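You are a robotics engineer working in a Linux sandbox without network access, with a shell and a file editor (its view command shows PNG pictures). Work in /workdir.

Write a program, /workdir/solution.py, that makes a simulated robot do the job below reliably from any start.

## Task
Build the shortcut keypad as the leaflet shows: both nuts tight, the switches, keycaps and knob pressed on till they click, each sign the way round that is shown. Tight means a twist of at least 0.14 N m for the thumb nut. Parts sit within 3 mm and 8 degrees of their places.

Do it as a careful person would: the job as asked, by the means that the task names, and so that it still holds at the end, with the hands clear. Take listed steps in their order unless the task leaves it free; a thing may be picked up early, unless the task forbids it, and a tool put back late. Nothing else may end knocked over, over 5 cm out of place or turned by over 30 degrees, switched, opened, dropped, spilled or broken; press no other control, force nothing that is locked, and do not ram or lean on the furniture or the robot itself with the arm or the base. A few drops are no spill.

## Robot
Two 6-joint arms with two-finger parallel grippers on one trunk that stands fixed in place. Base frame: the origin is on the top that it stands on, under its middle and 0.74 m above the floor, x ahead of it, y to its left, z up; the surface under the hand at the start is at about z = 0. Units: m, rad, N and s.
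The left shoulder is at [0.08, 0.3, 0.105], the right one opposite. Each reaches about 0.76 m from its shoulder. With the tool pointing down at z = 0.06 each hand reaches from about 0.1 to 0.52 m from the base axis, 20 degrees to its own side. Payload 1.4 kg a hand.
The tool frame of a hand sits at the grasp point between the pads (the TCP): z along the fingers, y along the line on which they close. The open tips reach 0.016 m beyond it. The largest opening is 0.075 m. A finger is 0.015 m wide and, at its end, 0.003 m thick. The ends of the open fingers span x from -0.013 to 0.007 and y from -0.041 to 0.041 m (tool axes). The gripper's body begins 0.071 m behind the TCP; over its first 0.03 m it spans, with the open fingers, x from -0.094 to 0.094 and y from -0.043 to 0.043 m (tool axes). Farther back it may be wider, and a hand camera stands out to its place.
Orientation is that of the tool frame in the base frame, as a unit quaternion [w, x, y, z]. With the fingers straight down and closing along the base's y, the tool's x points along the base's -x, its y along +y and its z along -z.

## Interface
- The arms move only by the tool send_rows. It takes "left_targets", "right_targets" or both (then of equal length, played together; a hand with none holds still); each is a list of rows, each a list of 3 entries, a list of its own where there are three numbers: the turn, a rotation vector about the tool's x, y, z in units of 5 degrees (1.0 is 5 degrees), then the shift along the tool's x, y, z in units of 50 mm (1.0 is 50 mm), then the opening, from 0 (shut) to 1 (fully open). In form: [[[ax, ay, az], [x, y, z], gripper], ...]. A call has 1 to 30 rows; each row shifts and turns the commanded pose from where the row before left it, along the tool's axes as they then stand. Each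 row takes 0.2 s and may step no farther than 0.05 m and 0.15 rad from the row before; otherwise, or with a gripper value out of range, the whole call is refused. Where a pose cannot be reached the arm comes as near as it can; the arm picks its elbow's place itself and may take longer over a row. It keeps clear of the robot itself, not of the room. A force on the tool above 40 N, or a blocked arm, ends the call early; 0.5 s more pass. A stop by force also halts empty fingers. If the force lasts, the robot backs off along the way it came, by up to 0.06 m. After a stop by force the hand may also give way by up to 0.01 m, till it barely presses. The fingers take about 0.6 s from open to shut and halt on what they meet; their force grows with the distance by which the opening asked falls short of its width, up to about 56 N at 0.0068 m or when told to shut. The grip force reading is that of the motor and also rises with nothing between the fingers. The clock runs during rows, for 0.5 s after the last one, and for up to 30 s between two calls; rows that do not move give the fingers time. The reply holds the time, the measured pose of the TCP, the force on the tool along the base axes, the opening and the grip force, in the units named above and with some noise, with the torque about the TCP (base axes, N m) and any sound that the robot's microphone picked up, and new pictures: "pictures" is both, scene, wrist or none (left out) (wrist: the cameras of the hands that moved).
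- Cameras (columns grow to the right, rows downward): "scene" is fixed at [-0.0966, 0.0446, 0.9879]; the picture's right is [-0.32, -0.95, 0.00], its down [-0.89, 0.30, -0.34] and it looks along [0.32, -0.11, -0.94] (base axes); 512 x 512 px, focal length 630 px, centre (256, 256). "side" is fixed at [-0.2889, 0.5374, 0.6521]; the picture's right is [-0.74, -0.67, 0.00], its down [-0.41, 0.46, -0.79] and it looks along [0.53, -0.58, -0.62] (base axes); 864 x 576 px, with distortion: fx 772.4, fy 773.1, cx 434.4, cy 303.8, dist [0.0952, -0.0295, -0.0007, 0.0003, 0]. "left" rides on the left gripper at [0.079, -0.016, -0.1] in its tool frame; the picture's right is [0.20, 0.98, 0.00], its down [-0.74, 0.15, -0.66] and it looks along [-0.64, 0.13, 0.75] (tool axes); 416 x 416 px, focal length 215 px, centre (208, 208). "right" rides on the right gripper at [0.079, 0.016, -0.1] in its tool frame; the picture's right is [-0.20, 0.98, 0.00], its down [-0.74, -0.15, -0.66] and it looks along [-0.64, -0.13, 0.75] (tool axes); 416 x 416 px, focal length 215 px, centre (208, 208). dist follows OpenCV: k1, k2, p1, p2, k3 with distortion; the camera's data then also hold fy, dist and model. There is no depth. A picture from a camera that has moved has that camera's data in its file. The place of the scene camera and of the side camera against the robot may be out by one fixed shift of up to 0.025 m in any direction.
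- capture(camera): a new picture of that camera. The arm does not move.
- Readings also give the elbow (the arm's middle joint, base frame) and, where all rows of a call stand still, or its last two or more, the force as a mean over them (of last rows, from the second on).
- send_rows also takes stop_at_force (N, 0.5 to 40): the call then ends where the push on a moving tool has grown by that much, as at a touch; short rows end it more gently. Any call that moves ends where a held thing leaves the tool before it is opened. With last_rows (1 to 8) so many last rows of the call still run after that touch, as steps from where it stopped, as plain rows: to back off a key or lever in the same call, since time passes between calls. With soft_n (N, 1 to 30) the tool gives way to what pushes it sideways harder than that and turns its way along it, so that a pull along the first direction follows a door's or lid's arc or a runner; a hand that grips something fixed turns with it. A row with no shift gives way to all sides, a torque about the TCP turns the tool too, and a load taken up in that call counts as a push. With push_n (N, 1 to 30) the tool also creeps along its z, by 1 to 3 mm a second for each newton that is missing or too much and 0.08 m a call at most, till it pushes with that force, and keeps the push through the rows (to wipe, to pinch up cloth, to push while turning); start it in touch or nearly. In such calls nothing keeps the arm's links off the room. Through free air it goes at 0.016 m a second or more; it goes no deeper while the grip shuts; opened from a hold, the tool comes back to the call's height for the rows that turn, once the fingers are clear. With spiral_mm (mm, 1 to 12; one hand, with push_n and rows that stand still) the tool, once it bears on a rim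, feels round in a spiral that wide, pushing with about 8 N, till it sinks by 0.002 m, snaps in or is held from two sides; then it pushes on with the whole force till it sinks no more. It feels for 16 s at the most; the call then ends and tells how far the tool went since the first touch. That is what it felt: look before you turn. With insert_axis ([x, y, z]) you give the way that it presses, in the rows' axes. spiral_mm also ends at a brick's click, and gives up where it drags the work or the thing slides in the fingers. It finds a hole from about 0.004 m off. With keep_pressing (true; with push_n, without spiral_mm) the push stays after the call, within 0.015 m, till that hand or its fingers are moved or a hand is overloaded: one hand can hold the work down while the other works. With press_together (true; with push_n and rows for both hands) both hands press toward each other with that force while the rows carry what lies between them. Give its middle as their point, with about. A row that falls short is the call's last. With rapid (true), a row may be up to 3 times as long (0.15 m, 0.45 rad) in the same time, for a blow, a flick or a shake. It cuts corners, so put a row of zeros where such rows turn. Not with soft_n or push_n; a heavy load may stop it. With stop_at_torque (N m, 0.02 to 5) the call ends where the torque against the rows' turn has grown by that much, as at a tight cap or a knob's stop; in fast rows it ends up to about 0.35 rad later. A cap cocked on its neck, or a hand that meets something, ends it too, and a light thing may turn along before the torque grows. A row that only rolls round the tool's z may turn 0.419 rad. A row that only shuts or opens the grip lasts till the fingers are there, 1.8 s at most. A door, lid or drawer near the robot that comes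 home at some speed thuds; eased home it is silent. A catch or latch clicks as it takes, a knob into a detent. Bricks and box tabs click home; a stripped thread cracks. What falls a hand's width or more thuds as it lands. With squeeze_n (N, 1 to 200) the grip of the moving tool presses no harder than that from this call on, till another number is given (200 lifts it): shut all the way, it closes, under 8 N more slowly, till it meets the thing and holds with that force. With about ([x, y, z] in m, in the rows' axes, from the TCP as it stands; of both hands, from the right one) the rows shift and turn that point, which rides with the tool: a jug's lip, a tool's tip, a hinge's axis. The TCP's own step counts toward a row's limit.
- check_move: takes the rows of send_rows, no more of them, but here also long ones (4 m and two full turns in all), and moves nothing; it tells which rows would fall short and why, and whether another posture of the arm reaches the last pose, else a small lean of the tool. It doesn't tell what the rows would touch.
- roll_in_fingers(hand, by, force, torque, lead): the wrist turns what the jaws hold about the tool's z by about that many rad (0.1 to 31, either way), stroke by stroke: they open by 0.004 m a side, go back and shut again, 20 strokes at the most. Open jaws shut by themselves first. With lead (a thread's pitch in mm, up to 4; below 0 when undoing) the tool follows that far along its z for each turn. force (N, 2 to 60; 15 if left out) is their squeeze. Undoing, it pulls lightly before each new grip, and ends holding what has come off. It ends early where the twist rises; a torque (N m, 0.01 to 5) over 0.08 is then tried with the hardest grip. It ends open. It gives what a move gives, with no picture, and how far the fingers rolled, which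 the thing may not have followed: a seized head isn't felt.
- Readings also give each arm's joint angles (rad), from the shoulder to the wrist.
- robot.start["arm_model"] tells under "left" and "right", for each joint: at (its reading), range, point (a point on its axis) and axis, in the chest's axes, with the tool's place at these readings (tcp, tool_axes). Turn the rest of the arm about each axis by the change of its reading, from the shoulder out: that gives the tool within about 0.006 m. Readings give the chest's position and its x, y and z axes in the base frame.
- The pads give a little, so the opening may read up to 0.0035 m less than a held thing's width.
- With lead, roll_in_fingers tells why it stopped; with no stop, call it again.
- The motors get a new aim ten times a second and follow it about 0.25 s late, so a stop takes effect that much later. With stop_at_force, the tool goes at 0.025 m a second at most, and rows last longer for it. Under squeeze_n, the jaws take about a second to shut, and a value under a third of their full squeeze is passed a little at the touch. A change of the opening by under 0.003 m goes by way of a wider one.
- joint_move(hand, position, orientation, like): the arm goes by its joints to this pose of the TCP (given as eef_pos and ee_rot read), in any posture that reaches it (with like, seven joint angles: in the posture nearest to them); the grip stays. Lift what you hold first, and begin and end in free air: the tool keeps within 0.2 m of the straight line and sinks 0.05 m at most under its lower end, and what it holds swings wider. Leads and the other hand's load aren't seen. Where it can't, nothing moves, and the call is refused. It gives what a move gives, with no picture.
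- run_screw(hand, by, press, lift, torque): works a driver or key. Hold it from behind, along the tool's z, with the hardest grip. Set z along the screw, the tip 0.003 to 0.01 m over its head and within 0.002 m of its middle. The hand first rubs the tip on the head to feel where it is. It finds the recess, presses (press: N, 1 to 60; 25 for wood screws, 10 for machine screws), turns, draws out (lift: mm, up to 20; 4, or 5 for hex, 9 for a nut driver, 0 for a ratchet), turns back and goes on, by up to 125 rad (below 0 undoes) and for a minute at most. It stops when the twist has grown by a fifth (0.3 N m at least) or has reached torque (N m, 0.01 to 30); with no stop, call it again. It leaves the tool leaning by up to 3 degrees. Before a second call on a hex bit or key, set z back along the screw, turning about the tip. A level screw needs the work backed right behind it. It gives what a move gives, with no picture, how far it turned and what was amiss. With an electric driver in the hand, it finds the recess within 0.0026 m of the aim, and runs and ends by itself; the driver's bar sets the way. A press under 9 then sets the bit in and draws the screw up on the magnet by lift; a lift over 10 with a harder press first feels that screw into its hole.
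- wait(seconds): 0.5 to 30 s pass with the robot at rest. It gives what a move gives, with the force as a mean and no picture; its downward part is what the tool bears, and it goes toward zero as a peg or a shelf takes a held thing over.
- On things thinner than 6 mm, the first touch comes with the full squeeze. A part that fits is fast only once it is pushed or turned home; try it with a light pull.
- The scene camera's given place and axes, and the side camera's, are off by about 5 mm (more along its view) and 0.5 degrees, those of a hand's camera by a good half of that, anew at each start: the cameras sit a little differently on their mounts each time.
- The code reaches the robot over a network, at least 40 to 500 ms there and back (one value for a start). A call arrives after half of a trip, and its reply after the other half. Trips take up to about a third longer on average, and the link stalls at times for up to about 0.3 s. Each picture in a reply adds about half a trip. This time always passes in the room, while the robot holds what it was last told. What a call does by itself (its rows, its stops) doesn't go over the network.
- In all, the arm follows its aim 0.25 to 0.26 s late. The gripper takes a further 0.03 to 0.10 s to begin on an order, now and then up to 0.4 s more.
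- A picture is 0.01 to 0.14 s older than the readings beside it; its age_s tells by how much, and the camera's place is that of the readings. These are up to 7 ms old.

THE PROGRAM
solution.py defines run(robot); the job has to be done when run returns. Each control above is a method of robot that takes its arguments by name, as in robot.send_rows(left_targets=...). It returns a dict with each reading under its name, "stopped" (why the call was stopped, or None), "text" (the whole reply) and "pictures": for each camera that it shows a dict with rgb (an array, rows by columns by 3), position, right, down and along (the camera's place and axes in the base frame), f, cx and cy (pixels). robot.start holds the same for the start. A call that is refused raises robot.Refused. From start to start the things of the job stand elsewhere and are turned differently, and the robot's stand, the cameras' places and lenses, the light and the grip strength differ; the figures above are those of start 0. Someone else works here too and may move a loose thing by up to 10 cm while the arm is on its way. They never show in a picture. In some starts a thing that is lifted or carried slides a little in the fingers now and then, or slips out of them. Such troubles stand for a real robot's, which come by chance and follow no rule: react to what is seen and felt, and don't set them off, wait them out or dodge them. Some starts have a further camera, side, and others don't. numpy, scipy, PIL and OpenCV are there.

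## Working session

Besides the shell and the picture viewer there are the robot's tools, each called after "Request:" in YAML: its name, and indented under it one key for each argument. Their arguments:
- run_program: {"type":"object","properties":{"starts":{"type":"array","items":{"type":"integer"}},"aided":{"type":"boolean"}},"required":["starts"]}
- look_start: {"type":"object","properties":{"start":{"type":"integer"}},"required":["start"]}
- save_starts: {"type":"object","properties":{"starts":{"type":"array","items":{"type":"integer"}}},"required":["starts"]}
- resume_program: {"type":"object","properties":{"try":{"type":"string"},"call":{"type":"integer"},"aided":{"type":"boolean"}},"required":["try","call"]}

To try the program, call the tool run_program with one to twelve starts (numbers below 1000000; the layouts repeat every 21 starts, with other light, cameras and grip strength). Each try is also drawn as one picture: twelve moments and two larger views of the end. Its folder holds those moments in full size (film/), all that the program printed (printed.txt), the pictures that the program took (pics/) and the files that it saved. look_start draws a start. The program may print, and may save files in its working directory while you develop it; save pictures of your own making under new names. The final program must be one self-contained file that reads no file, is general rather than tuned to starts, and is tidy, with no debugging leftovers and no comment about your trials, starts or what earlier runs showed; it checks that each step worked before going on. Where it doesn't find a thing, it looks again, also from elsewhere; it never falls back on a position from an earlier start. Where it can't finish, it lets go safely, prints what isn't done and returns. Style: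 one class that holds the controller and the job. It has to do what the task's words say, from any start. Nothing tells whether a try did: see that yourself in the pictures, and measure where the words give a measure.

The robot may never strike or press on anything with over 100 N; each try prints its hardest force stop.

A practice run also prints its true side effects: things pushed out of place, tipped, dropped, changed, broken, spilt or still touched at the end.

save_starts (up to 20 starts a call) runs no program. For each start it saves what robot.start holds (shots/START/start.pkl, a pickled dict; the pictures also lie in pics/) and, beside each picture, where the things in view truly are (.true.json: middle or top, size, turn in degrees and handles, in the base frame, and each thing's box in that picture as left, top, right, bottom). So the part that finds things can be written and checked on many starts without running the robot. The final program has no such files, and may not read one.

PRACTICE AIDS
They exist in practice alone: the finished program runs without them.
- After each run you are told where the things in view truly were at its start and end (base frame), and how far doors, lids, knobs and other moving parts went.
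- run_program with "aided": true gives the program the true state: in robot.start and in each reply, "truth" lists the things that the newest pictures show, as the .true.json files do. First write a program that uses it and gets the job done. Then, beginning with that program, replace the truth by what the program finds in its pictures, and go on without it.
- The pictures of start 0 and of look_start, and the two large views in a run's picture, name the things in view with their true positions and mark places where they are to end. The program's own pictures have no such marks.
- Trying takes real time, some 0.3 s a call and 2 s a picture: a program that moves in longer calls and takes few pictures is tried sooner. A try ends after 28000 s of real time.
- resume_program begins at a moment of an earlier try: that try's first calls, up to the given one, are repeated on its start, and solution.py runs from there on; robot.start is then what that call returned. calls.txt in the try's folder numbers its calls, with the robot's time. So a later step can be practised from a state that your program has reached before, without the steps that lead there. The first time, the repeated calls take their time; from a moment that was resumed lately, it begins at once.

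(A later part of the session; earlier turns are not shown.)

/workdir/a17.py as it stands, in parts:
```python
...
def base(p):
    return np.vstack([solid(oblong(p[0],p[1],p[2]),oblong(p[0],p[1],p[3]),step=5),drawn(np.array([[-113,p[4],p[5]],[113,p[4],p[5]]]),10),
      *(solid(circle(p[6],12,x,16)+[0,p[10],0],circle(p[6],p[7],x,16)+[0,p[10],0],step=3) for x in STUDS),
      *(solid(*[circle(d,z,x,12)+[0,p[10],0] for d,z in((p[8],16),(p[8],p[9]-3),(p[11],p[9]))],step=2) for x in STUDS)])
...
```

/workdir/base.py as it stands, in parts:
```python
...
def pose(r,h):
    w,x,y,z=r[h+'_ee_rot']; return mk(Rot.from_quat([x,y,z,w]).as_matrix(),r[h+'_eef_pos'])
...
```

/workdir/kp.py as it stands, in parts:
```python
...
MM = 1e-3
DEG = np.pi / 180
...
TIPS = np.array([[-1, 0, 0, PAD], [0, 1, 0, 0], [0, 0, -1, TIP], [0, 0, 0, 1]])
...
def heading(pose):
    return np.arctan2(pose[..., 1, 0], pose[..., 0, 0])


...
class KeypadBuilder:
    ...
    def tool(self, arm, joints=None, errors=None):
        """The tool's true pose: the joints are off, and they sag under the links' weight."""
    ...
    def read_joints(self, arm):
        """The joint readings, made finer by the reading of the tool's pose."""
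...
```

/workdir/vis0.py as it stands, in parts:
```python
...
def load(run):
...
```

Request:
run_program:
  starts: [210,211,220,223,224,225,228,301,303,400,404,405]
  aided: true

```text
start 210: the program ran to its end; ended at 262 s after 136 calls; force stops 0; side effects: none; picture: runs/075_start210/film.png
truly, at the start (base frame, m): keypad base middle [0.202, -0.019, 0.019], turned -92.0 degrees; circuit board middle [0.297, -0.05, 0.019], turned -90.0 degrees; switch plate middle [0.371, -0.051, 0.012], turned -85.0 degrees; thumb nut middle [0.233, 0.14, 0.007], turned -83.0 degrees; thumb nut middle [0.014, 0.071, 0.007], turned 162.0 degrees; red key switch middle [0.007, 0.189, 0.008], turned -52.0 degrees; blue key switch middle [0.358, 0.239, 0.008], turned 14.0 degrees; yellow key switch middle [0.068, 0.091, 0.008], turned -13.0 degrees; green key switch middle [0.037, 0.137, 0.008], turned -5.0 degrees; brown key switch middle [0.084, 0.023, 0.008], turned -74.0 degrees; teal keycap middle [0.093, -0.043, 0.006], turned 22.0 degrees; orange keycap middle [0.052, -0.096, 0.006], turned -179.0 degrees; purple keycap middle [0.203, -0.235, 0.006], turned 2.0 degrees; pink keycap middle [0.155, -0.318, 0.006], turned 169.0 degrees; cream keycap middle [0.202, -0.295, 0.006], turned 50.0 degrees; knurled knob middle [0.401, -0.263, 0.009], turned 60.0 degrees
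truly, at the end (base frame, m): keypad base middle [0.201, -0.019, 0.019], turned -93.0 degrees; circuit board middle [0.208, -0.02, 0.027], turned -93.0 degrees; switch plate middle [0.208, -0.02, 0.023], turned -93.0 degrees; thumb nut middle [0.233, 0.14, 0.007], turned -83.0 degrees; thumb nut middle [0.014, 0.071, 0.007], turned 162.0 degrees; red key switch middle [0.007, 0.189, 0.008], turned -52.0 degrees; blue key switch middle [0.358, 0.239, 0.008], turned 14.0 degrees; yellow key switch middle [0.068, 0.091, 0.008], turned -13.0 degrees; green key switch middle [0.037, 0.137, 0.008], turned -5.0 degrees; brown key switch middle [0.084, 0.023, 0.008], turned -74.0 degrees; teal keycap middle [0.093, -0.043, 0.006], turned 22.0 degrees; orange keycap middle [0.052, -0.096, 0.006], turned -179.0 degrees; purple keycap middle [0.203, -0.235, 0.006], turned 2.0 degrees; pink keycap middle [0.155, -0.318, 0.006], turned 169.0 degrees; cream keycap middle [0.202, -0.295, 0.006], turned 50.0 degrees; knurled knob middle [0.401, -0.263, 0.009], turned 60.0 degrees
cpu 51

start 211: the program ran to its end; ended at 298 s after 148 calls; force stops 0; side effects: none; picture: runs/075_start211/film.png
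truly, at the start (base frame, m): keypad base middle [0.118, -0.071, 0.019], turned 93.0 degrees; circuit board middle [0.346, -0.059, 0.019], turned -87.0 degrees; switch plate middle [0.435, -0.059, 0.012], turned -91.0 degrees; thumb nut middle [0.439, 0.083, 0.007], turned -23.0 degrees; thumb nut middle [0.153, 0.262, 0.007], turned 134.0 degrees; red key switch middle [0.228, 0.185, 0.008], turned -138.0 degrees; blue key switch middle [0.187, -0.191, 0.008], turned -149.0 degrees; yellow key switch middle [0.242, -0.004, 0.008], turned 76.0 degrees; green key switch middle [0.333, 0.195, 0.008], turned -159.0 degrees; brown key switch middle [0.384, 0.224, 0.008], turned 126.0 degrees; teal keycap middle [0.031, -0.102, 0.006], turned 130.0 degrees; orange keycap middle [0.441, -0.281, 0.006], turned 76.0 degrees; purple keycap middle [0.195, -0.046, 0.006], turned 128.0 degrees; pink keycap middle [0.242, -0.353, 0.006], turned 48.0 degrees; cream keycap middle [0.286, -0.296, 0.006], turned -52.0 degrees; knurled knob middle [0.227, -0.131, 0.009], turned 48.0 degrees
truly, at the end (base frame, m): keypad base middle [0.118, -0.071, 0.019], turned 93.0 degrees; circuit board middle [0.111, -0.071, 0.027], turned 93.0 degrees; switch plate middle [0.112, -0.071, 0.023], turned -87.0 degrees; thumb nut middle [0.439, 0.083, 0.007], turned -23.0 degrees; thumb nut middle [0.153, 0.262, 0.007], turned 134.0 degrees; red key switch middle [0.228, 0.185, 0.008], turned -138.0 degrees; blue key switch middle [0.187, -0.191, 0.008], turned -149.0 degrees; yellow key switch middle [0.242, -0.004, 0.008], turned 76.0 degrees; green key switch middle [0.333, 0.195, 0.008], turned -159.0 degrees; brown key switch middle [0.384, 0.224, 0.008], turned 126.0 degrees; teal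 keycap middle [0.031, -0.102, 0.006], turned 130.0 degrees; orange keycap middle [0.441, -0.281, 0.006], turned 76.0 degrees; purple keycap middle [0.195, -0.046, 0.006], turned 128.0 degrees; pink keycap middle [0.242, -0.353, 0.006], turned 48.0 degrees; cream keycap middle [0.286, -0.296, 0.006], turned -52.0 degrees; knurled knob middle [0.227, -0.131, 0.009], turned 48.0 degrees
cpu 49

start 220: the program ran to its end; ended at 285 s after 133 calls; force stops 0; side effects: none; picture: runs/075_start220/film.png
truly, at the start (base frame, m): keypad base middle [0.246, 0.096, 0.019], turned -91.0 degrees; circuit board middle [0.38, 0.178, 0.017], turned 73.0 degrees; switch plate middle [0.429, 0.093, 0.012], turned -93.0 degrees; thumb nut middle [0.239, 0.367, 0.007], turned -111.0 degrees; thumb nut middle [0.116, 0.243, 0.007], turned 99.0 degrees; red key switch middle [0.231, 0.43, 0.008], turned -119.0 degrees; blue key switch middle [0.3, 0.349, 0.008], turned 20.0 degrees; yellow key switch middle [0.219, 0.242, 0.008], turned 117.0 degrees; green key switch middle [0.151, 0.341, 0.008], turned 16.0 degrees; brown key switch middle [0.27, 0.307, 0.008], turned -2.0 degrees; teal keycap middle [0.195, -0.076, 0.006], turned 63.0 degrees; purple keycap middle [0.078, -0.132, 0.006], turned -36.0 degrees; pink keycap middle [0.321, -0.15, 0.006], turned 155.0 degrees; cream keycap middle [0.277, -0.095, 0.006], turned 152.0 degrees; knurled knob middle [0.351, -0.073, 0.009], turned 125.0 degrees; output transformer middle [0.39, -0.3, 0.022], turned -90.0 degrees
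truly, at the end (base frame, m): keypad base middle [0.245, 0.095, 0.019], turned -91.0 degrees; circuit board middle [0.253, 0.095, 0.027], turned -91.0 degrees; switch plate middle [0.252, 0.095, 0.023], turned -91.0 degrees; thumb nut middle [0.239, 0.367, 0.007], turned -111.0 degrees; thumb nut middle [0.116, 0.243, 0.007], turned 99.0 degrees; red key switch middle [0.231, 0.43, 0.008], turned -119.0 degrees; blue key switch middle [0.3, 0.349, 0.008], turned 20.0 degrees; yellow key switch middle [0.219, 0.242, 0.008], turned 117.0 degrees; green key switch middle [0.151, 0.341, 0.008], turned 16.0 degrees; brown key switch middle [0.27, 0.307, 0.008], turned -2.0 degrees; teal keycap middle [0.195, -0.076, 0.006], turned 63.0 degrees; orange keycap middle [0.23, -0.237, 0.006], turned -108.0 degrees; purple keycap middle [0.078, -0.132, 0.006], turned -36.0 degrees; pink keycap middle [0.321, -0.15, 0.006], turned 155.0 degrees; cream keycap middle [0.277, -0.095, 0.006], turned 152.0 degrees; knurled knob middle [0.351, -0.073, 0.009], turned 125.0 degrees
cpu 50

start 223: the program ran to its end; ended at 358 s after 169 calls; force stops 0; side effects: none; picture: runs/075_start223/film.png
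truly, at the start (base frame, m): keypad base middle [0.157, 0.022, 0.019], turned 89.0 degrees; circuit board middle [0.302, -0.014, 0.019], turned -103.0 degrees; switch plate middle [0.377, -0.05, 0.012], turned -90.0 degrees; thumb nut middle [0.387, 0.142, 0.007], turned 11.0 degrees; thumb nut middle [0.055, 0.135, 0.007], turned 169.0 degrees; red key switch middle [0.165, 0.179, 0.008], turned -162.0 degrees; blue key switch middle [0.098, 0.167, 0.008], turned 20.0 degrees; yellow key switch middle [0.281, 0.263, 0.008], turned -150.0 degrees; green key switch middle [0.302, 0.153, 0.008], turned -16.0 degrees; brown key switch middle [0.12, 0.203, 0.008], turned 39.0 degrees; teal keycap middle [0.32, -0.369, 0.006], turned 68.0 degrees; orange keycap middle [0.151, -0.141, 0.006], turned 44.0 degrees; purple keycap middle [0.302, -0.328, 0.006], turned -105.0 degrees; pink keycap middle [0.051, -0.143, 0.006], turned -61.0 degrees; cream keycap middle [0.112, -0.215, 0.006], turned -58.0 degrees; knurled knob middle [0.388, -0.194, 0.009], turned -119.0 degrees
truly, at the end (base frame, m): keypad base middle [0.157, 0.022, 0.019], turned 89.0 degrees; circuit board middle [0.15, 0.022, 0.027], turned 89.0 degrees; switch plate middle [0.15, 0.022, 0.023], turned -91.0 degrees; thumb nut middle [0.387, 0.142, 0.007], turned 11.0 degrees; thumb nut middle [0.055, 0.135, 0.007], turned 169.0 degrees; red key switch middle [0.165, 0.179, 0.008], turned -162.0 degrees; blue key switch middle [0.098, 0.167, 0.008], turned 20.0 degrees; yellow key switch middle [0.281, 0.263, 0.008], turned -150.0 degrees; green key switch middle [0.302, 0.153, 0.008], turned -16.0 degrees; brown key switch middle [0.12, 0.203, 0.008], turned 39.0 degrees; teal keycap middle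 [0.32, -0.369, 0.006], turned 68.0 degrees; orange keycap middle [0.151, -0.141, 0.006], turned 44.0 degrees; purple keycap middle [0.302, -0.328, 0.006], turned -105.0 degrees; pink keycap middle [0.051, -0.143, 0.006], turned -61.0 degrees; cream keycap middle [0.112, -0.215, 0.006], turned -58.0 degrees; knurled knob middle [0.388, -0.194, 0.009], turned -119.0 degrees
Trying again: the plate slipped out of the fingers
cpu 54

start 224: the program ran to its end; ended at 292 s after 153 calls; force stops 0; side effects: none; picture: runs/075_start224/film.png
truly, at the start (base frame, m): keypad base middle [0.248, 0.005, 0.019], turned -102.0 degrees; circuit board middle [0.347, 0.0, 0.019], turned -90.0 degrees; switch plate middle [0.423, 0.007, 0.012], turned -96.0 degrees; thumb nut middle [0.156, 0.202, 0.007], turned -36.0 degrees; thumb nut middle [0.437, 0.218, 0.007], turned -100.0 degrees; red key switch middle [0.256, 0.208, 0.008], turned -170.0 degrees; blue key switch middle [0.294, 0.177, 0.008], turned 166.0 degrees; yellow key switch middle [0.202, 0.208, 0.008], turned -72.0 degrees; green key switch middle [0.189, 0.278, 0.008], turned 45.0 degrees; brown key switch middle [0.335, 0.205, 0.008], turned -56.0 degrees; teal keycap middle [0.212, -0.237, 0.006], turned -129.0 degrees; orange keycap middle [0.093, -0.115, 0.006], turned -116.0 degrees; purple keycap middle [0.066, -0.023, 0.006], turned -87.0 degrees; pink keycap middle [0.415, -0.181, 0.006], turned 168.0 degrees; cream keycap middle [0.165, -0.146, 0.006], turned 130.0 degrees; knurled knob middle [0.282, -0.205, 0.009], turned 82.0 degrees
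truly, at the end (base frame, m): keypad base middle [0.248, 0.005, 0.019], turned -102.0 degrees; circuit board middle [0.255, 0.003, 0.027], turned -102.0 degrees; switch plate middle [0.254, 0.003, 0.023], turned -102.0 degrees; thumb nut middle [0.156, 0.202, 0.007], turned -36.0 degrees; thumb nut middle [0.437, 0.218, 0.007], turned -100.0 degrees; red key switch middle [0.256, 0.208, 0.008], turned -170.0 degrees; blue key switch middle [0.294, 0.177, 0.008], turned 166.0 degrees; yellow key switch middle [0.202, 0.208, 0.008], turned -72.0 degrees; green key switch middle [0.189, 0.278, 0.008], turned 45.0 degrees; brown key switch middle [0.335, 0.205, 0.008], turned -56.0 degrees; teal keycap middle [0.212, -0.237, 0.006], turned -129.0 degrees; orange keycap middle [0.093, -0.115, 0.006], turned -116.0 degrees; purple keycap middle [0.066, -0.023, 0.006], turned -87.0 degrees; pink keycap middle [0.415, -0.181, 0.006], turned 168.0 degrees; cream keycap middle [0.165, -0.146, 0.006], turned 130.0 degrees; knurled knob middle [0.282, -0.205, 0.009], turned 82.0 degrees
cpu 51

start 225: the program ran to its end; ended at 279 s after 148 calls; force stops 0; side effects: none; picture: runs/075_start225/film.png
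truly, at the start (base frame, m): keypad base middle [0.226, -0.076, 0.019], turned -91.0 degrees; circuit board middle [0.415, 0.14, 0.009], turned 70.0 degrees; switch plate middle [0.427, -0.1, 0.012], turned -90.0 degrees; thumb nut middle [0.253, 0.247, 0.007], turned -65.0 degrees; thumb nut middle [0.304, 0.065, 0.007], turned -105.0 degrees; red key switch middle [0.311, -0.008, 0.008], turned 91.0 degrees; blue key switch middle [0.307, -0.094, 0.008], turned -110.0 degrees; yellow key switch middle [0.31, -0.052, 0.008], turned -60.0 degrees; green key switch middle [0.157, 0.273, 0.008], turned -86.0 degrees; brown key switch middle [0.216, 0.097, 0.008], turned 180.0 degrees; teal keycap middle [0.083, -0.166, 0.006], turned 76.0 degrees; orange keycap middle [0.21, -0.248, 0.006], turned -26.0 degrees; purple keycap middle [0.145, -0.128, 0.006], turned -155.0 degrees; pink keycap middle [0.118, -0.254, 0.006], turned 71.0 degrees; cream keycap middle [0.301, -0.345, 0.006], turned -62.0 degrees; knurled knob middle [0.308, -0.227, 0.009], turned -4.0 degrees
truly, at the end (base frame, m): keypad base middle [0.225, -0.077, 0.019], turned -92.0 degrees; circuit board middle [0.231, -0.077, 0.027], turned -92.0 degrees; switch plate middle [0.231, -0.077, 0.023], turned -92.0 degrees; thumb nut middle [0.253, 0.247, 0.007], turned -65.0 degrees; thumb nut middle [0.304, 0.065, 0.007], turned -105.0 degrees; red key switch middle [0.311, -0.008, 0.008], turned 91.0 degrees; blue key switch middle [0.307, -0.094, 0.008], turned -110.0 degrees; yellow key switch middle [0.31, -0.052, 0.008], turned -60.0 degrees; green key switch middle [0.157, 0.273, 0.008], turned -86.0 degrees; brown key switch middle [0.216, 0.097, 0.008], turned 180.0 degrees; teal keycap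 middle [0.083, -0.166, 0.006], turned 76.0 degrees; orange keycap middle [0.21, -0.248, 0.006], turned -26.0 degrees; purple keycap middle [0.145, -0.128, 0.006], turned -155.0 degrees; pink keycap middle [0.118, -0.254, 0.006], turned 71.0 degrees; cream keycap middle [0.301, -0.345, 0.006], turned -62.0 degrees; knurled knob middle [0.308, -0.227, 0.009], turned -4.0 degrees
cpu 51

start 228: the program ran to its end; ended at 268 s after 143 calls; force stops 0; side effects: none; picture: runs/075_start228/film.png
truly, at the start (base frame, m): keypad base middle [0.26, 0.005, 0.019], turned -87.0 degrees; circuit board middle [0.353, 0.008, 0.019], turned -89.0 degrees; switch plate middle [0.421, 0.001, 0.012], turned -88.0 degrees; thumb nut middle [0.229, 0.191, 0.007], turned 140.0 degrees; thumb nut middle [0.151, 0.255, 0.007], turned 61.0 degrees; red key switch middle [0.371, 0.227, 0.008], turned 88.0 degrees; blue key switch middle [0.188, 0.375, 0.008], turned -164.0 degrees; yellow key switch middle [0.131, 0.151, 0.008], turned 130.0 degrees; green key switch middle [0.305, 0.192, 0.008], turned 129.0 degrees; brown key switch middle [0.159, 0.053, 0.008], turned -129.0 degrees; teal keycap middle [0.126, -0.169, 0.006], turned -12.0 degrees; orange keycap middle [0.323, -0.177, 0.006], turned -37.0 degrees; purple keycap middle [0.441, -0.225, 0.006], turned 97.0 degrees; pink keycap middle [0.18, -0.21, 0.006], turned 115.0 degrees; cream keycap middle [0.229, -0.301, 0.006], turned 30.0 degrees; knurled knob middle [0.287, -0.244, 0.009], turned 170.0 degrees
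truly, at the end (base frame, m): keypad base middle [0.259, 0.005, 0.019], turned -87.0 degrees; circuit board middle [0.266, 0.005, 0.027], turned -87.0 degrees; switch plate middle [0.266, 0.005, 0.023], turned -87.0 degrees; thumb nut middle [0.229, 0.191, 0.007], turned 140.0 degrees; thumb nut middle [0.151, 0.255, 0.007], turned 61.0 degrees; red key switch middle [0.371, 0.227, 0.008], turned 88.0 degrees; blue key switch middle [0.188, 0.375, 0.008], turned -164.0 degrees; yellow key switch middle [0.131, 0.151, 0.008], turned 130.0 degrees; green key switch middle [0.305, 0.192, 0.008], turned 129.0 degrees; brown key switch middle [0.159, 0.053, 0.008], turned -129.0 degrees; teal keycap middle [0.126, -0.169, 0.006], turned -12.0 degrees; orange keycap middle [0.323, -0.177, 0.006], turned -37.0 degrees; purple keycap middle [0.441, -0.225, 0.006], turned 97.0 degrees; pink keycap middle [0.18, -0.21, 0.006], turned 115.0 degrees; cream keycap middle [0.229, -0.301, 0.006], turned 30.0 degrees; knurled knob middle [0.287, -0.244, 0.009], turned 170.0 degrees
cpu 50

start 301: the program ran to its end; ended at 246 s after 135 calls; force stops 0; side effects: none; picture: runs/075_start301/film.png
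truly, at the start (base frame, m): keypad base middle [0.248, 0.164, 0.019], turned -88.0 degrees; circuit board middle [0.362, 0.27, 0.018], turned 74.0 degrees; switch plate middle [0.424, 0.194, 0.012], turned -97.0 degrees; thumb nut middle [0.11, 0.218, 0.007], turned -30.0 degrees; thumb nut middle [0.165, 0.267, 0.007], turned -56.0 degrees; red key switch middle [0.158, 0.127, 0.008], turned 171.0 degrees; blue key switch middle [0.222, 0.328, 0.008], turned -24.0 degrees; yellow key switch middle [0.398, 0.485, 0.008], turned 75.0 degrees; green key switch middle [0.451, 0.34, 0.008], turned -58.0 degrees; brown key switch middle [0.183, 0.445, 0.008], turned -142.0 degrees; teal keycap middle [0.317, 0.036, 0.006], turned 131.0 degrees; orange keycap middle [0.249, 0.0, 0.006], turned 75.0 degrees; purple keycap middle [0.401, -0.021, 0.006], turned -180.0 degrees; pink keycap middle [0.221, -0.098, 0.006], turned 108.0 degrees; cream keycap middle [0.046, 0.159, 0.006], turned -148.0 degrees; knurled knob middle [0.119, -0.013, 0.009], turned 148.0 degrees
truly, at the end (base frame, m): keypad base middle [0.248, 0.164, 0.019], turned -89.0 degrees; circuit board middle [0.255, 0.164, 0.027], turned -89.0 degrees; switch plate middle [0.254, 0.164, 0.023], turned -89.0 degrees; thumb nut middle [0.11, 0.218, 0.007], turned -30.0 degrees; thumb nut middle [0.165, 0.267, 0.007], turned -56.0 degrees; red key switch middle [0.158, 0.127, 0.008], turned 171.0 degrees; blue key switch middle [0.222, 0.328, 0.008], turned -24.0 degrees; yellow key switch middle [0.398, 0.485, 0.008], turned 75.0 degrees; green key switch middle [0.451, 0.34, 0.008], turned -58.0 degrees; brown key switch middle [0.183, 0.445, 0.008], turned -142.0 degrees; teal keycap middle [0.317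, 0.036, 0.006], turned 131.0 degrees; orange keycap middle [0.249, 0.0, 0.006], turned 75.0 degrees; purple keycap middle [0.401, -0.021, 0.006], turned -180.0 degrees; pink keycap middle [0.221, -0.098, 0.006], turned 108.0 degrees; cream keycap middle [0.046, 0.159, 0.006], turned -148.0 degrees; knurled knob middle [0.119, -0.013, 0.009], turned 148.0 degrees
cpu 49

start 303: the program ran to its end; ended at 282 s after 160 calls; force stops 0; side effects: none; picture: runs/075_start303/film.png
truly, at the start (base frame, m): keypad base middle [0.239, -0.114, 0.019], turned -91.0 degrees; circuit board middle [0.366, 0.194, 0.009], turned 88.0 degrees; switch plate middle [0.436, -0.097, 0.012], turned -99.0 degrees; thumb nut middle [0.271, 0.144, 0.007], turned 61.0 degrees; thumb nut middle [0.21, 0.037, 0.007], turned 147.0 degrees; red key switch middle [0.13, 0.013, 0.008], turned -80.0 degrees; blue key switch middle [0.282, 0.034, 0.008], turned 146.0 degrees; yellow key switch middle [0.132, -0.058, 0.008], turned -81.0 degrees; green key switch middle [0.196, 0.185, 0.008], turned 50.0 degrees; brown key switch middle [0.152, 0.129, 0.008], turned 8.0 degrees; teal keycap middle [0.388, -0.314, 0.006], turned -107.0 degrees; orange keycap middle [0.15, -0.184, 0.006], turned -102.0 degrees; purple keycap middle [0.172, -0.233, 0.006], turned -76.0 degrees; pink keycap middle [0.166, -0.32, 0.006], turned 54.0 degrees; cream keycap middle [0.295, -0.338, 0.006], turned 145.0 degrees; knurled knob middle [0.338, -0.175, 0.009], turned -53.0 degrees
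truly, at the end (base frame, m): keypad base middle [0.239, -0.114, 0.019], turned -91.0 degrees; circuit board middle [0.245, -0.115, 0.027], turned -91.0 degrees; switch plate middle [0.245, -0.115, 0.023], turned -91.0 degrees; thumb nut middle [0.271, 0.144, 0.007], turned 61.0 degrees; thumb nut middle [0.21, 0.037, 0.007], turned 147.0 degrees; red key switch middle [0.13, 0.013, 0.008], turned -80.0 degrees; blue key switch middle [0.282, 0.034, 0.008], turned 146.0 degrees; yellow key switch middle [0.132, -0.058, 0.008], turned -81.0 degrees; brown key switch middle [0.152, 0.129, 0.008], turned 8.0 degrees; teal keycap middle [0.388, -0.314, 0.006], turned -107.0 degrees; orange keycap middle [0.15, -0.184, 0.006], turned -102.0 degrees; purple keycap middle [0.172, -0.233, 0.006], turned -76.0 degrees; pink keycap middle [0.166, -0.32, 0.006], turned 54.0 degrees; cream keycap middle [0.295, -0.338, 0.006], turned 145.0 degrees; knurled knob middle [0.338, -0.175, 0.009], turned -53.0 degrees; scrap tray middle [0.18, 0.575, 0.011], turned -90.0 degrees
cpu 49

start 400: the program ran to its end; ended at 278 s after 140 calls; force stops 0; side effects: none; picture: runs/075_start400/film.png
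truly, at the start (base frame, m): keypad base middle [0.118, -0.071, 0.019], turned 93.0 degrees; circuit board middle [0.346, -0.059, 0.019], turned -87.0 degrees; switch plate middle [0.435, -0.059, 0.012], turned -91.0 degrees; thumb nut middle [0.439, 0.083, 0.007], turned -23.0 degrees; thumb nut middle [0.153, 0.262, 0.007], turned 134.0 degrees; red key switch middle [0.228, 0.185, 0.008], turned -138.0 degrees; blue key switch middle [0.187, -0.191, 0.008], turned -149.0 degrees; yellow key switch middle [0.242, -0.004, 0.008], turned 76.0 degrees; green key switch middle [0.333, 0.195, 0.008], turned -159.0 degrees; brown key switch middle [0.384, 0.224, 0.008], turned 126.0 degrees; teal keycap middle [0.031, -0.102, 0.006], turned 130.0 degrees; orange keycap middle [0.441, -0.281, 0.006], turned 76.0 degrees; purple keycap middle [0.195, -0.046, 0.006], turned 128.0 degrees; pink keycap middle [0.242, -0.353, 0.006], turned 48.0 degrees; cream keycap middle [0.286, -0.296, 0.006], turned -52.0 degrees; knurled knob middle [0.227, -0.131, 0.009], turned 48.0 degrees
truly, at the end (base frame, m): keypad base middle [0.118, -0.071, 0.019], turned 93.0 degrees; circuit board middle [0.111, -0.071, 0.027], turned 93.0 degrees; switch plate middle [0.111, -0.071, 0.023], turned -87.0 degrees; thumb nut middle [0.439, 0.083, 0.007], turned -23.0 degrees; thumb nut middle [0.153, 0.262, 0.007], turned 134.0 degrees; red key switch middle [0.228, 0.185, 0.008], turned -138.0 degrees; blue key switch middle [0.187, -0.191, 0.008], turned -149.0 degrees; yellow key switch middle [0.242, -0.004, 0.008], turned 76.0 degrees; green key switch middle [0.333, 0.195, 0.008], turned -159.0 degrees; brown key switch middle [0.384, 0.224, 0.008], turned 126.0 degrees; teal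 keycap middle [0.031, -0.102, 0.006], turned 130.0 degrees; orange keycap middle [0.441, -0.281, 0.006], turned 76.0 degrees; purple keycap middle [0.195, -0.046, 0.006], turned 128.0 degrees; pink keycap middle [0.242, -0.353, 0.006], turned 48.0 degrees; cream keycap middle [0.286, -0.296, 0.006], turned -52.0 degrees; knurled knob middle [0.227, -0.131, 0.009], turned 48.0 degrees
cpu 52

start 404: the program ran to its end; ended at 329 s after 163 calls; force stops 0; side effects: none; picture: runs/075_start404/film.png
truly, at the start (base frame, m): keypad base middle [0.226, 0.323, 0.019], turned -85.0 degrees; circuit board middle [0.166, 0.101, 0.009], turned -148.0 degrees; switch plate middle [0.44, 0.339, 0.012], turned -89.0 degrees; thumb nut middle [0.312, 0.394, 0.007], turned -63.0 degrees; thumb nut middle [0.329, 0.445, 0.007], turned 32.0 degrees; red key switch middle [0.363, 0.407, 0.008], turned 175.0 degrees; blue key switch middle [0.269, 0.542, 0.008], turned 44.0 degrees; yellow key switch middle [0.028, 0.488, 0.008], turned 165.0 degrees; green key switch middle [0.416, 0.571, 0.008], turned -122.0 degrees; brown key switch middle [0.143, 0.243, 0.008], turned 34.0 degrees; teal keycap middle [0.381, 0.151, 0.006], turned -118.0 degrees; orange keycap middle [0.413, 0.023, 0.006], turned 80.0 degrees; purple keycap middle [0.302, 0.027, 0.006], turned -105.0 degrees; pink keycap middle [0.11, 0.376, 0.006], turned 3.0 degrees; cream keycap middle [0.435, 0.146, 0.006], turned -101.0 degrees; knurled knob middle [0.336, 0.145, 0.009], turned -81.0 degrees
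truly, at the end (base frame, m): keypad base middle [0.226, 0.323, 0.019], turned -85.0 degrees; circuit board middle [0.232, 0.323, 0.027], turned -85.0 degrees; switch plate middle [0.232, 0.323, 0.023], turned -85.0 degrees; thumb nut middle [0.312, 0.394, 0.007], turned -63.0 degrees; thumb nut middle [0.329, 0.445, 0.007], turned 32.0 degrees; red key switch middle [0.363, 0.407, 0.008], turned 175.0 degrees; blue key switch middle [0.269, 0.542, 0.008], turned 44.0 degrees; yellow key switch middle [0.028, 0.488, 0.008], turned 165.0 degrees; green key switch middle [0.416, 0.571, 0.008], turned -122.0 degrees; brown key switch middle [0.143, 0.243, 0.008], turned 34.0 degrees; teal keycap middle [0.381, 0.151, 0.006], turned -118.0 degrees; orange keycap middle [0.413, 0.023, 0.006], turned 80.0 degrees; purple keycap middle [0.302, 0.027, 0.006], turned -105.0 degrees; pink keycap middle [0.11, 0.376, 0.006], turned 3.0 degrees; cream keycap middle [0.435, 0.146, 0.006], turned -101.0 degrees; knurled knob middle [0.336, 0.145, 0.009], turned -81.0 degrees
cpu 48

start 405: the program ran to its end; ended at 307 s after 149 calls; force stops 0; side effects: none; picture: runs/075_start405/film.png
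truly, at the start (base frame, m): keypad base middle [0.263, -0.046, 0.019], turned -93.0 degrees; circuit board middle [0.347, 0.0, 0.019], turned -90.0 degrees; switch plate middle [0.42, 0.008, 0.012], turned -87.0 degrees; thumb nut middle [0.12, 0.158, 0.007], turned 100.0 degrees; thumb nut middle [0.134, 0.327, 0.007], turned 157.0 degrees; red key switch middle [0.296, 0.275, 0.008], turned -45.0 degrees; blue key switch middle [0.35, 0.2, 0.008], turned -9.0 degrees; yellow key switch middle [0.171, 0.258, 0.008], turned -158.0 degrees; green key switch middle [0.338, 0.135, 0.008], turned 4.0 degrees; brown key switch middle [0.147, 0.081, 0.008], turned 124.0 degrees; teal keycap middle [0.099, -0.16, 0.006], turned -95.0 degrees; orange keycap middle [0.155, -0.298, 0.006], turned -67.0 degrees; purple keycap middle [0.289, 0.137, 0.006], turned -104.0 degrees; pink keycap middle [0.059, -0.102, 0.006], turned -94.0 degrees; cream keycap middle [0.139, -0.062, 0.006], turned -23.0 degrees; knurled knob middle [0.242, -0.22, 0.009], turned -172.0 degrees
truly, at the end (base frame, m): keypad base middle [0.263, -0.046, 0.019], turned -93.0 degrees; circuit board middle [0.269, -0.047, 0.027], turned -93.0 degrees; switch plate middle [0.269, -0.047, 0.023], turned -93.0 degrees; thumb nut middle [0.12, 0.158, 0.007], turned 100.0 degrees; thumb nut middle [0.134, 0.327, 0.007], turned 157.0 degrees; red key switch middle [0.296, 0.275, 0.008], turned -45.0 degrees; blue key switch middle [0.35, 0.2, 0.008], turned -9.0 degrees; yellow key switch middle [0.171, 0.258, 0.008], turned -158.0 degrees; green key switch middle [0.338, 0.135, 0.008], turned 4.0 degrees; brown key switch middle [0.147, 0.081, 0.008], turned 124.0 degrees; teal keycap middle [0.099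, -0.16, 0.006], turned -95.0 degrees; orange keycap middle [0.155, -0.298, 0.006], turned -67.0 degrees; purple keycap middle [0.289, 0.137, 0.006], turned -104.0 degrees; pink keycap middle [0.059, -0.102, 0.006], turned -94.0 degrees; cream keycap middle [0.139, -0.062, 0.006], turned -23.0 degrees; knurled knob middle [0.242, -0.22, 0.009], turned -172.0 degrees
cpu 50
```

```bash
cd /workdir; grep -E "OFFSET|MISHAP|Error" runs/075*/log.txt | cut -c10-200
```

```text
start210/log.txt:136 262s OFFSET v0 -60:(0.20 -0.12)n1 -36:(0.07 -0.16)n2 -12:(0.13 -0.11)n2 12:(0.04 -0.12)n1
start211/log.txt:148 298s OFFSET v1 -12:(0.16 0.80)n1 36:(0.18 0.69)n1
start220/log.txt:133 284s OFFSET v0 -36:(-0.21 0.83)n1 -12:(-0.17 0.79)n1 12:(-0.19 0.86)n1 36:(0.01 0.83)n2
start223/log.txt:116 278s MISHAP the plate slipped out of the fingers [] | z0-18 t17 [215.0 -12.0]
start223/log.txt:169 358s OFFSET v1 -60:(0.16 0.50)n2 -36:(0.00 0.52)n2 -12:(0.00 0.51)n2 12:(0.08 0.50)n1
start224/log.txt:153 292s OFFSET v0 -12:(0.16 0.10)n1 36:(0.21 -0.09)n1
start225/log.txt:148 279s OFFSET v1 -60:(-0.14 -0.15)n2 -36:(0.03 -0.15)n2 -12:(0.00 -0.11)n1 12:(0.02 -0.12)n1
start228/log.txt:143 268s OFFSET v0 -12:(-0.10 -0.27)n1 36:(0.06 -0.23)n1
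start301/log.txt:135 246s OFFSET v1 -36:(-0.36 0.64)n1 -12:(-0.22 0.64)n1 12:(-0.28 0.68)n2 36:(-0.31 0.65)n2
start303/log.txt:160 282s OFFSET v1 -60:(-0.01 -0.15)n2 -36:(0.11 -0.16)n2 -12:(0.10 -0.08)n1 12:(0.00 -0.11)n1
start400/log.txt:140 278s OFFSET v0 -36:(-0.11 0.26)n1 -12:(-0.12 0.08)n1 12:(-0.06 0.06)n2 36:(0.14 0.16)n2
start404/log.txt:163 329s OFFSET v0 -36:(-0.25 -0.07)n1 -12:(0.16 -0.12)n2 12:(0.09 -0.15)n2 36:(-0.03 -0.12)n2
start405/log.txt:149 307s OFFSET v1 -12:(-0.03 -0.11)n1 36:(0.13 -0.10)n1
```

```bash
cd /workdir; cat > t1.py <<'E'
from dv import *
import re
for r in sorted(glob.glob('runs/'+sys.argv[1])):
    L=pickle.load(open(r+'/log.pkl','rb'));T=open(r+'/log.txt').read().split('\n')
    b=object.__new__(KeypadBuilder);vars(b).update(pickle.load(open(r+'/cp_plate.pkl','rb')))
    e=[int(l.split()[0]) for l in T if ' eased ' in l]
    print('==',r[5:],[l for l in T if 'OFFSET' in l][0][9:60])
    for c in e[:1]:
        arm=[a for a in b.arms if a.name+'_targets' in L[c][1]][0]
        for i in range(c-4,c+3):
            b.reply=L[i][2];j=b.read_joints(arm);t=inv(b.base.pose)@b.tool(arm,j)@TIPS
            print(i,arm.name[0],t[:3,3]/MM,'yaw %.1f'%(heading(t)/DEG),'F',b.base.pose[:3,:3].T@b.reply[arm.name+'_wrist_force'],'gap %.1f'%(b.reply[arm.name+'_finger_gap']/MM))
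E
python t1.py '075*' | cut -c1-110
```

```text
== 075_start210 OFFSET v0 -60:(0.20 -0.12)n1 -36:(0.07 -0.16)n2 -12
93 r [60.3 -0.3 21.5] yaw 89.8 F [-0.6  0.8  7.3] gap 11.0
94 r [62.7 -2.9 22.4] yaw 90.0 F [-2.7  2.9 -0.2] gap 11.0
95 r [63.3 -2.2 22.3] yaw 89.9 F [-3.1  1.6  0.9] gap 11.0
96 r [67.2 -6.4 23.2] yaw 90.1 F [-3.5  1.3  0.3] gap 19.3
97 r [65.3 -5.3 22.9] yaw 89.8 F [ 1.2 -0.8 -0.3] gap 19.3
98 r [65.3 -5.8 23.1] yaw 89.9 F [ 0.3 -1.  -0.1] gap 29.0
99 r [63.3 -4.4 46.5] yaw 89.9 F [-1.9  0.9 -0.9] gap 29.0
== 075_start211 OFFSET v1 -12:(0.16 0.80)n1 36:(0.18 0.69)n1
103 r [58.1 -1.1 28.3] yaw 0.5 F [ 1.6 -0.8 -0.1] gap 10.8
104 r [58.  -0.2 22.5] yaw 0.8 F [ 0.7 -0.4  9.3] gap 10.8
105 r [59.9 -2.7 23.4] yaw 1.0 F [-3.4  3.3  0.5] gap 10.8
106 r [65.8 -6.4 24.2] yaw 1.1 F [-2.3  2.1  0.2] gap 19.0
107 r [64.5 -4.8 24.1] yaw 1.0 F [ 1.3 -1.1  0.9] gap 19.0
108 r [64.9 -4.1 24. ] yaw 1.3 F [1.3 0.1 0.8] gap 28.9
109 r [58.1 -3.9 47.3] yaw 1.0 F [ 0.4 -0.  -0.2] gap 28.9
== 075_start220 OFFSET v0 -36:(-0.21 0.83)n1 -12:(-0.17 0.79)n1 12:
89 l [60.8 -1.  19.4] yaw -0.1 F [-1.1 -1.1  4.9] gap 10.9
90 l [63.1 -2.6 20.4] yaw -0.2 F [-5.1  2.6 -2. ] gap 10.9
91 l [63.2 -2.7 20.2] yaw -0.1 F [-3.7  3.6  0.7] gap 10.9
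92 l [65.8 -6.1 20. ] yaw 0.1 F [-2.3  3.2  1.4] gap 19.0
93 l [63.5 -5.1 20.6] yaw 0.1 F [-0.7 -0.8  0.6] gap 19.0
94 l [63.4 -4.7 20.6] yaw 0.2 F [ 0.5 -0.2  0. ] gap 29.0
95 l [62.4 -4.5 43.4] yaw 0.0 F [-0.5  0.8  0.4] gap 29.0
== 075_start223 OFFSET v1 -60:(0.16 0.50)n2 -36:(0.00 0.52)n2 -12:(
88 r [59.1  1.8 22.4] yaw 89.8 F [ 2.6  0.2 -0.1] gap 10.7
89 r [58.9  3.3 17. ] yaw 90.0 F [-1.   0.3  4.5] gap 10.7
90 r [60.9 -0.  17.9] yaw 89.8 F [-3.6  3.4  0.7] gap 10.7
91 r [64.6 -5.2 18.7] yaw 90.2 F [-1.5  0.5 -0. ] gap 18.8
92 r [63.4 -4.3 18.4] yaw 90.1 F [ 0.6 -0.3  0. ] gap 19.3
93 r [63.4 -4.1 18.1] yaw 90.1 F [ 0.3 -1.  -0.7] gap 28.7
94 r [61.4 -3.3 39.1] yaw 90.2 F [-0.9 -0.7 -1.3] gap 28.7
== 075_start224 OFFSET v0 -12:(0.16 0.10)n1 36:(0.21 -0.09)n1
104 r [60.9  0.4 19.9] yaw 89.9 F [0.5 1.2 5.9] gap 10.8
105 r [62.7 -2.9 21.2] yaw 90.2 F [-3.5  2.2 -2.5] gap 10.8
106 r [62.6 -3.1 21. ] yaw 90.3 F [-2.3  2.5  1.1] gap 10.8
107 r [66.4 -6.9 21.1] yaw 90.8 F [-2.9  1.2  0.1] gap 19.4
108 r [64.3 -5.5 21.7] yaw 90.5 F [ 0.2  0.1 -0.1] gap 18.8
109 r [64.4 -4.7 21.4] yaw 90.4 F [-0.5 -0.2 -0.7] gap 28.9
110 r [62.3 -3.4 46.3] yaw 90.4 F [ 1.4 -0.1 -1. ] gap 28.9
== 075_start225 OFFSET v1 -60:(-0.14 -0.15)n2 -36:(0.03 -0.15)n2 -1
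104 l [60.4  0.5 21.7] yaw 0.5 F [ 2.3 -0.1 -0.7] gap 11.0
105 l [60.1  0.1 19.6] yaw 0.6 F [ 0.9 -0.6  6.3] gap 11.0
106 l [63.3 -3.8 20.4] yaw 0.5 F [-5.8  1.7  0.1] gap 11.0
107 l [74.9 -7.  21.3] yaw 0.4 F [-0.2  0.8  0.3] gap 19.0
108 l [74.3 -5.3 20.9] yaw 0.5 F [-1.5  0.4 -0.4] gap 18.8
109 l [73.9 -4.4 21.2] yaw 0.5 F [-1.7  0.4 -0.5] gap 28.7
110 l [67.7 -5.  39.2] yaw 0.6 F [ 1.8  0.8 -0.6] gap 28.7
== 075_start228 OFFSET v0 -12:(-0.10 -0.27)n1 36:(0.06 -0.23)n1
96 r [60.6  1.1 20.7] yaw 89.7 F [-1.6  0.3  6.2] gap 11.0
97 r [62.8 -2.  21.9] yaw 90.1 F [-2.6  3.   0.4] gap 11.0
98 r [63.4 -1.4 21.6] yaw 90.0 F [-2.   3.7  1.9] gap 11.0
99 r [67.1 -8.6 21.9] yaw 90.5 F [-2.2  1.1  0.8] gap 19.4
100 r [65.1 -8.2 22.4] yaw 90.4 F [-0.2 -0.6 -0.5] gap 18.9
101 r [65.3 -8.5 22.5] yaw 90.4 F [ 0.4 -1.3 -0.7] gap 29.2
102 r [64.  -8.3 45.8] yaw 90.5 F [ 0.1  0.3 -0.8] gap 29.2
== 075_start301 OFFSET v1 -36:(-0.36 0.64)n1 -12:(-0.22 0.64)n1 12:
91 l [58.6 -0.8 26. ] yaw -0.0 F [1.5 0.7 0. ] gap 11.1
92 l [60.  -1.9 20.3] yaw -0.3 F [1.6 0.6 7.4] gap 11.1
93 l [62.1 -2.7 20.2] yaw -0.1 F [-4.6  2.  -0.4] gap 11.1
94 l [64.  -6.5 20.3] yaw 0.4 F [-2.6  1.4  2.3] gap 19.2
95 l [62.5 -5.5 20.7] yaw 0.4 F [0.7 0.7 1.4] gap 19.1
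96 l [61.7 -6.4 20.9] yaw 0.4 F [1.  0.8 0.2] gap 29.0
97 l [60.3 -6.7 44.7] yaw 0.5 F [-0.  -0.7 -0.7] gap 29.0
== 075_start303 OFFSET v1 -60:(-0.01 -0.15)n2 -36:(0.11 -0.16)n2 -1
118 r [60.2 -0.  29.7] yaw 90.0 F [-0.7 -0.1  1.3] gap 10.9
119 r [60.  -0.3 21.4] yaw 89.7 F [0.3 1.1 6.8] gap 10.9
120 r [62.4 -1.9 21.2] yaw 90.0 F [-3.1  1.9  2.5] gap 10.9
121 r [ 66.7 -10.   20.7] yaw 90.7 F [-2.9  0.6  0.5] gap 19.2
122 r [64.1 -8.4 21.1] yaw 90.5 F [-0.4  0.7  0.5] gap 19.1
123 r [64.2 -9.  21.2] yaw 90.6 F [0.2 0.5 0.2] gap 28.9
124 r [ 63.2 -15.1  45.1] yaw 90.3 F [-0.6  0.2 -0.9] gap 28.9
== 075_start400 OFFSET v0 -36:(-0.11 0.26)n1 -12:(-0.12 0.08)n1 12:
96 r [59.3  0.5 22.5] yaw 1.0 F [-1.2 -0.4  6.5] gap 11.0
97 r [60.8 -2.4 23.4] yaw 1.0 F [-3.4  3.7 -1.6] gap 11.0
98 r [60.7 -2.2 23.1] yaw 1.1 F [-1.5  2.   0.4] gap 11.0
99 r [62.9 -5.9 23.9] yaw 1.2 F [-2.1  2.8  0.4] gap 19.2
100 r [61.5 -4.5 23.8] yaw 1.3 F [0.3 0.3 0.5] gap 18.7
101 r [61.3 -4.4 23.7] yaw 1.3 F [-0.9 -0.5  0.7] gap 28.9
102 r [56.5 -3.2 46.9] yaw 1.4 F [-1.3 -0.2 -0.3] gap 28.9
== 075_start404 OFFSET v0 -36:(-0.25 -0.07)n1 -12:(0.16 -0.12)n2 12
102 l [59.2  1.3 19.7] yaw 90.2 F [-0.9  0.6  4.7] gap 10.9
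103 l [61.3 -1.9 20.1] yaw 90.1 F [-4.1  2.  -2.1] gap 10.9
104 l [61.3 -1.9 20. ] yaw 90.1 F [-3.2  3.   0.8] gap 10.9
105 l [ 65.1 -12.5  21.6] yaw 91.0 F [-3.9  0.9  1.4] gap 19.4
106 l [ 64.1 -11.7  21.6] yaw 90.9 F [-0.9  0.2 -0.2] gap 19.0
107 l [ 63.7 -11.7  21.6] yaw 91.0 F [-0.3  0.9  0.1] gap 29.0
108 l [ 63.1 -11.4  47.4] yaw 91.2 F [ 0.   0.2 -0.5] gap 29.0
== 075_start405 OFFSET v1 -12:(-0.03 -0.11)n1 36:(0.13 -0.10)n1
97 r [61.1 -0.7 29. ] yaw 89.8 F [-0.3 -1.1 -0.7] gap 11.2
98 r [61.2  1.3 20.4] yaw 89.9 F [-1.   0.2  8. ] gap 11.2
99 r [63.9 -1.4 21. ] yaw 90.2 F [-2.3  2.1  0.2] gap 11.2
100 r [68.1 -6.9 21.6] yaw 90.7 F [-2.7  0.8  0.7] gap 19.4
101 r [65.2 -6.4 21.7] yaw 90.6 F [ 0.9 -0.5  0.1] gap 19.2
102 r [65.1 -6.5 21.9] yaw 90.6 F [-0.5 -0.3  0.1] gap 29.1
103 r [62.8 -5.2 45.8] yaw 90.7 F [ 0.3 -0.7 -0.9] gap 29.1
```

```bash
cd /workdir; cat > t2.py <<'E'
from dv import *
for s in sys.argv[2:]:
    r='runs/%s_start%s'%(sys.argv[1],s)
    L=pickle.load(open(r+'/log.pkl','rb'));T=open(r+'/log.txt').read().split('\n');last=None
    e=[int(l.split()[0]) for l in T if ' eased ' in l]
    print('==',s,e)
    for i,(n,k,x) in enumerate(L):
        if i<e[0]-4: continue
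        d=[[round(v*1e3) for v in t['centre'][:2]] for t in x.get('truth') or [] if any(w in t['name'] for w in('keypad base','board'))]
        if len(d)==2 and d!=last: print(i,d,end='; ');last=d
    print()
E
python t2.py 075 211 220 301 223; sed -i 's/for c in e\[:1\]/for c in e[int(sys.argv[2]):][:1]/' t1.py; for s in 211 220 301 223; do python t1.py 075_start$s 1; done | cut -c1-110
```

```text
== 211 [107, 140]
103 [[118, -71], [110, -72]]; 104 [[118, -71], [111, -72]]; 105 [[118, -71], [111, -71]]; 108 [[118, -71], [110, -71]]; 138 [[118, -71], [111, -71]]; 
== 220 [93, 125]
89 [[246, 96], [252, 95]]; 94 [[246, 96], [253, 95]]; 124 [[245, 95], [253, 95]]; 
== 301 [95, 127]
91 [[248, 164], [255, 164]]; 96 [[248, 164], [256, 164]]; 97 [[248, 164], [255, 164]]; 
== 223 [92, 161]
88 [[157, 22], [150, 21]]; 90 [[157, 22], [150, 22]]; 
== 075_start211 OFFSET v1 -12:(0.16 0.80)n1 36:(0.18 0.69)n1
136 r [-21.1  -2.7  27. ] yaw 1.4 F [ 1.4 -0.3 -0.2] gap 47.4
137 r [-21.8  -2.5  21.1] yaw 1.4 F [-0.3  1.3  7.4] gap 47.4
138 r [-19.4  -4.1  21.5] yaw 1.4 F [-3.9  3.8 -0.6] gap 47.4
139 r [-10.8  -8.3  22.8] yaw 1.8 F [-0.7  3.7 -1. ] gap 55.7
140 r [-11.4  -7.1  22.5] yaw 1.9 F [ 0.3  0.3 -0.5] gap 55.3
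141 r [-11.   -6.6  22.6] yaw 2.1 F [0.2 0.3 1. ] gap 65.5
142 r [-17.8  -6.   45.5] yaw 2.2 F [ 0.3  0.3 -0.1] gap 65.5
== 075_start220 OFFSET v0 -36:(-0.21 0.83)n1 -12:(-0.17 0.79)n1 12:
121 l [-19.6  -1.2  17.3] yaw 0.0 F [0.1 0.1 6.1] gap 47.6
122 l [-17.7  -2.1  17.8] yaw -0.2 F [-4.5  4.7 -2.8] gap 47.6
123 l [-17.7  -2.2  17.6] yaw -0.2 F [-2.3  3.8  1. ] gap 47.6
124 l [-7.  -6.4 15.8] yaw -0.6 F [-0.1  2.8  0.6] gap 55.7
125 l [-7.9 -5.4 16.3] yaw -0.6 F [ 0.   0.2 -0.1] gap 55.8
126 l [-8.  -5.3 16.4] yaw -0.6 F [ 0.2 -0.3 -1. ] gap 65.6
127 l [-9.5 -4.5 43.7] yaw -0.5 F [-0.9 -0.  -0.9] gap 65.6
== 075_start301 OFFSET v1 -36:(-0.36 0.64)n1 -12:(-0.22 0.64)n1 12:
123 l [-19.4  -1.7  19.3] yaw -0.8 F [ 0.9  1.8 -1. ] gap 47.6
124 l [-18.4  -2.   13.5] yaw -0.7 F [0.  0.1 7.8] gap 47.6
125 l [-16.9  -3.   13.9] yaw -0.9 F [-4.7  3.7  0.7] gap 47.6
126 l [-14.   -6.9  14.4] yaw -0.8 F [-2.2  3.4  3.3] gap 55.6
127 l [-16.2  -6.1  14.8] yaw -0.7 F [ 0.  -0.1 -1. ] gap 55.7
128 l [-16.6  -5.7  14.9] yaw -0.7 F [-0.3 -0.3 -1.1] gap 65.6
129 l [-15.7  -4.9  39.8] yaw -0.8 F [ 0.4 -0.3 -1.2] gap 65.6
== 075_start223 OFFSET v1 -60:(0.16 0.50)n2 -36:(0.00 0.52)n2 -12:(
157 l [21.2  0.8 25.5] yaw 178.3 F [-0.6  1.2 -0.2] gap 47.3
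158 l [21.3  0.4 19.7] yaw 178.5 F [1.  1.2 4.3] gap 47.3
159 l [24.4 -2.1 20.7] yaw 178.7 F [-3.2  3.3  1.8] gap 47.3
160 l [37.9 -5.4 21.9] yaw 178.3 F [-0.3  1.   0.3] gap 55.2
161 l [38.  -3.9 22.2] yaw 178.2 F [ 2.1  1.4 -0. ] gap 55.2
162 l [37.9 -3.8 22.3] yaw 178.1 F [ 1.5 -0.2  0.1] gap 65.4
163 l [36.3 -3.4 46.3] yaw 178.0 F [ 0.7  0.1 -0.7] gap 65.4
```

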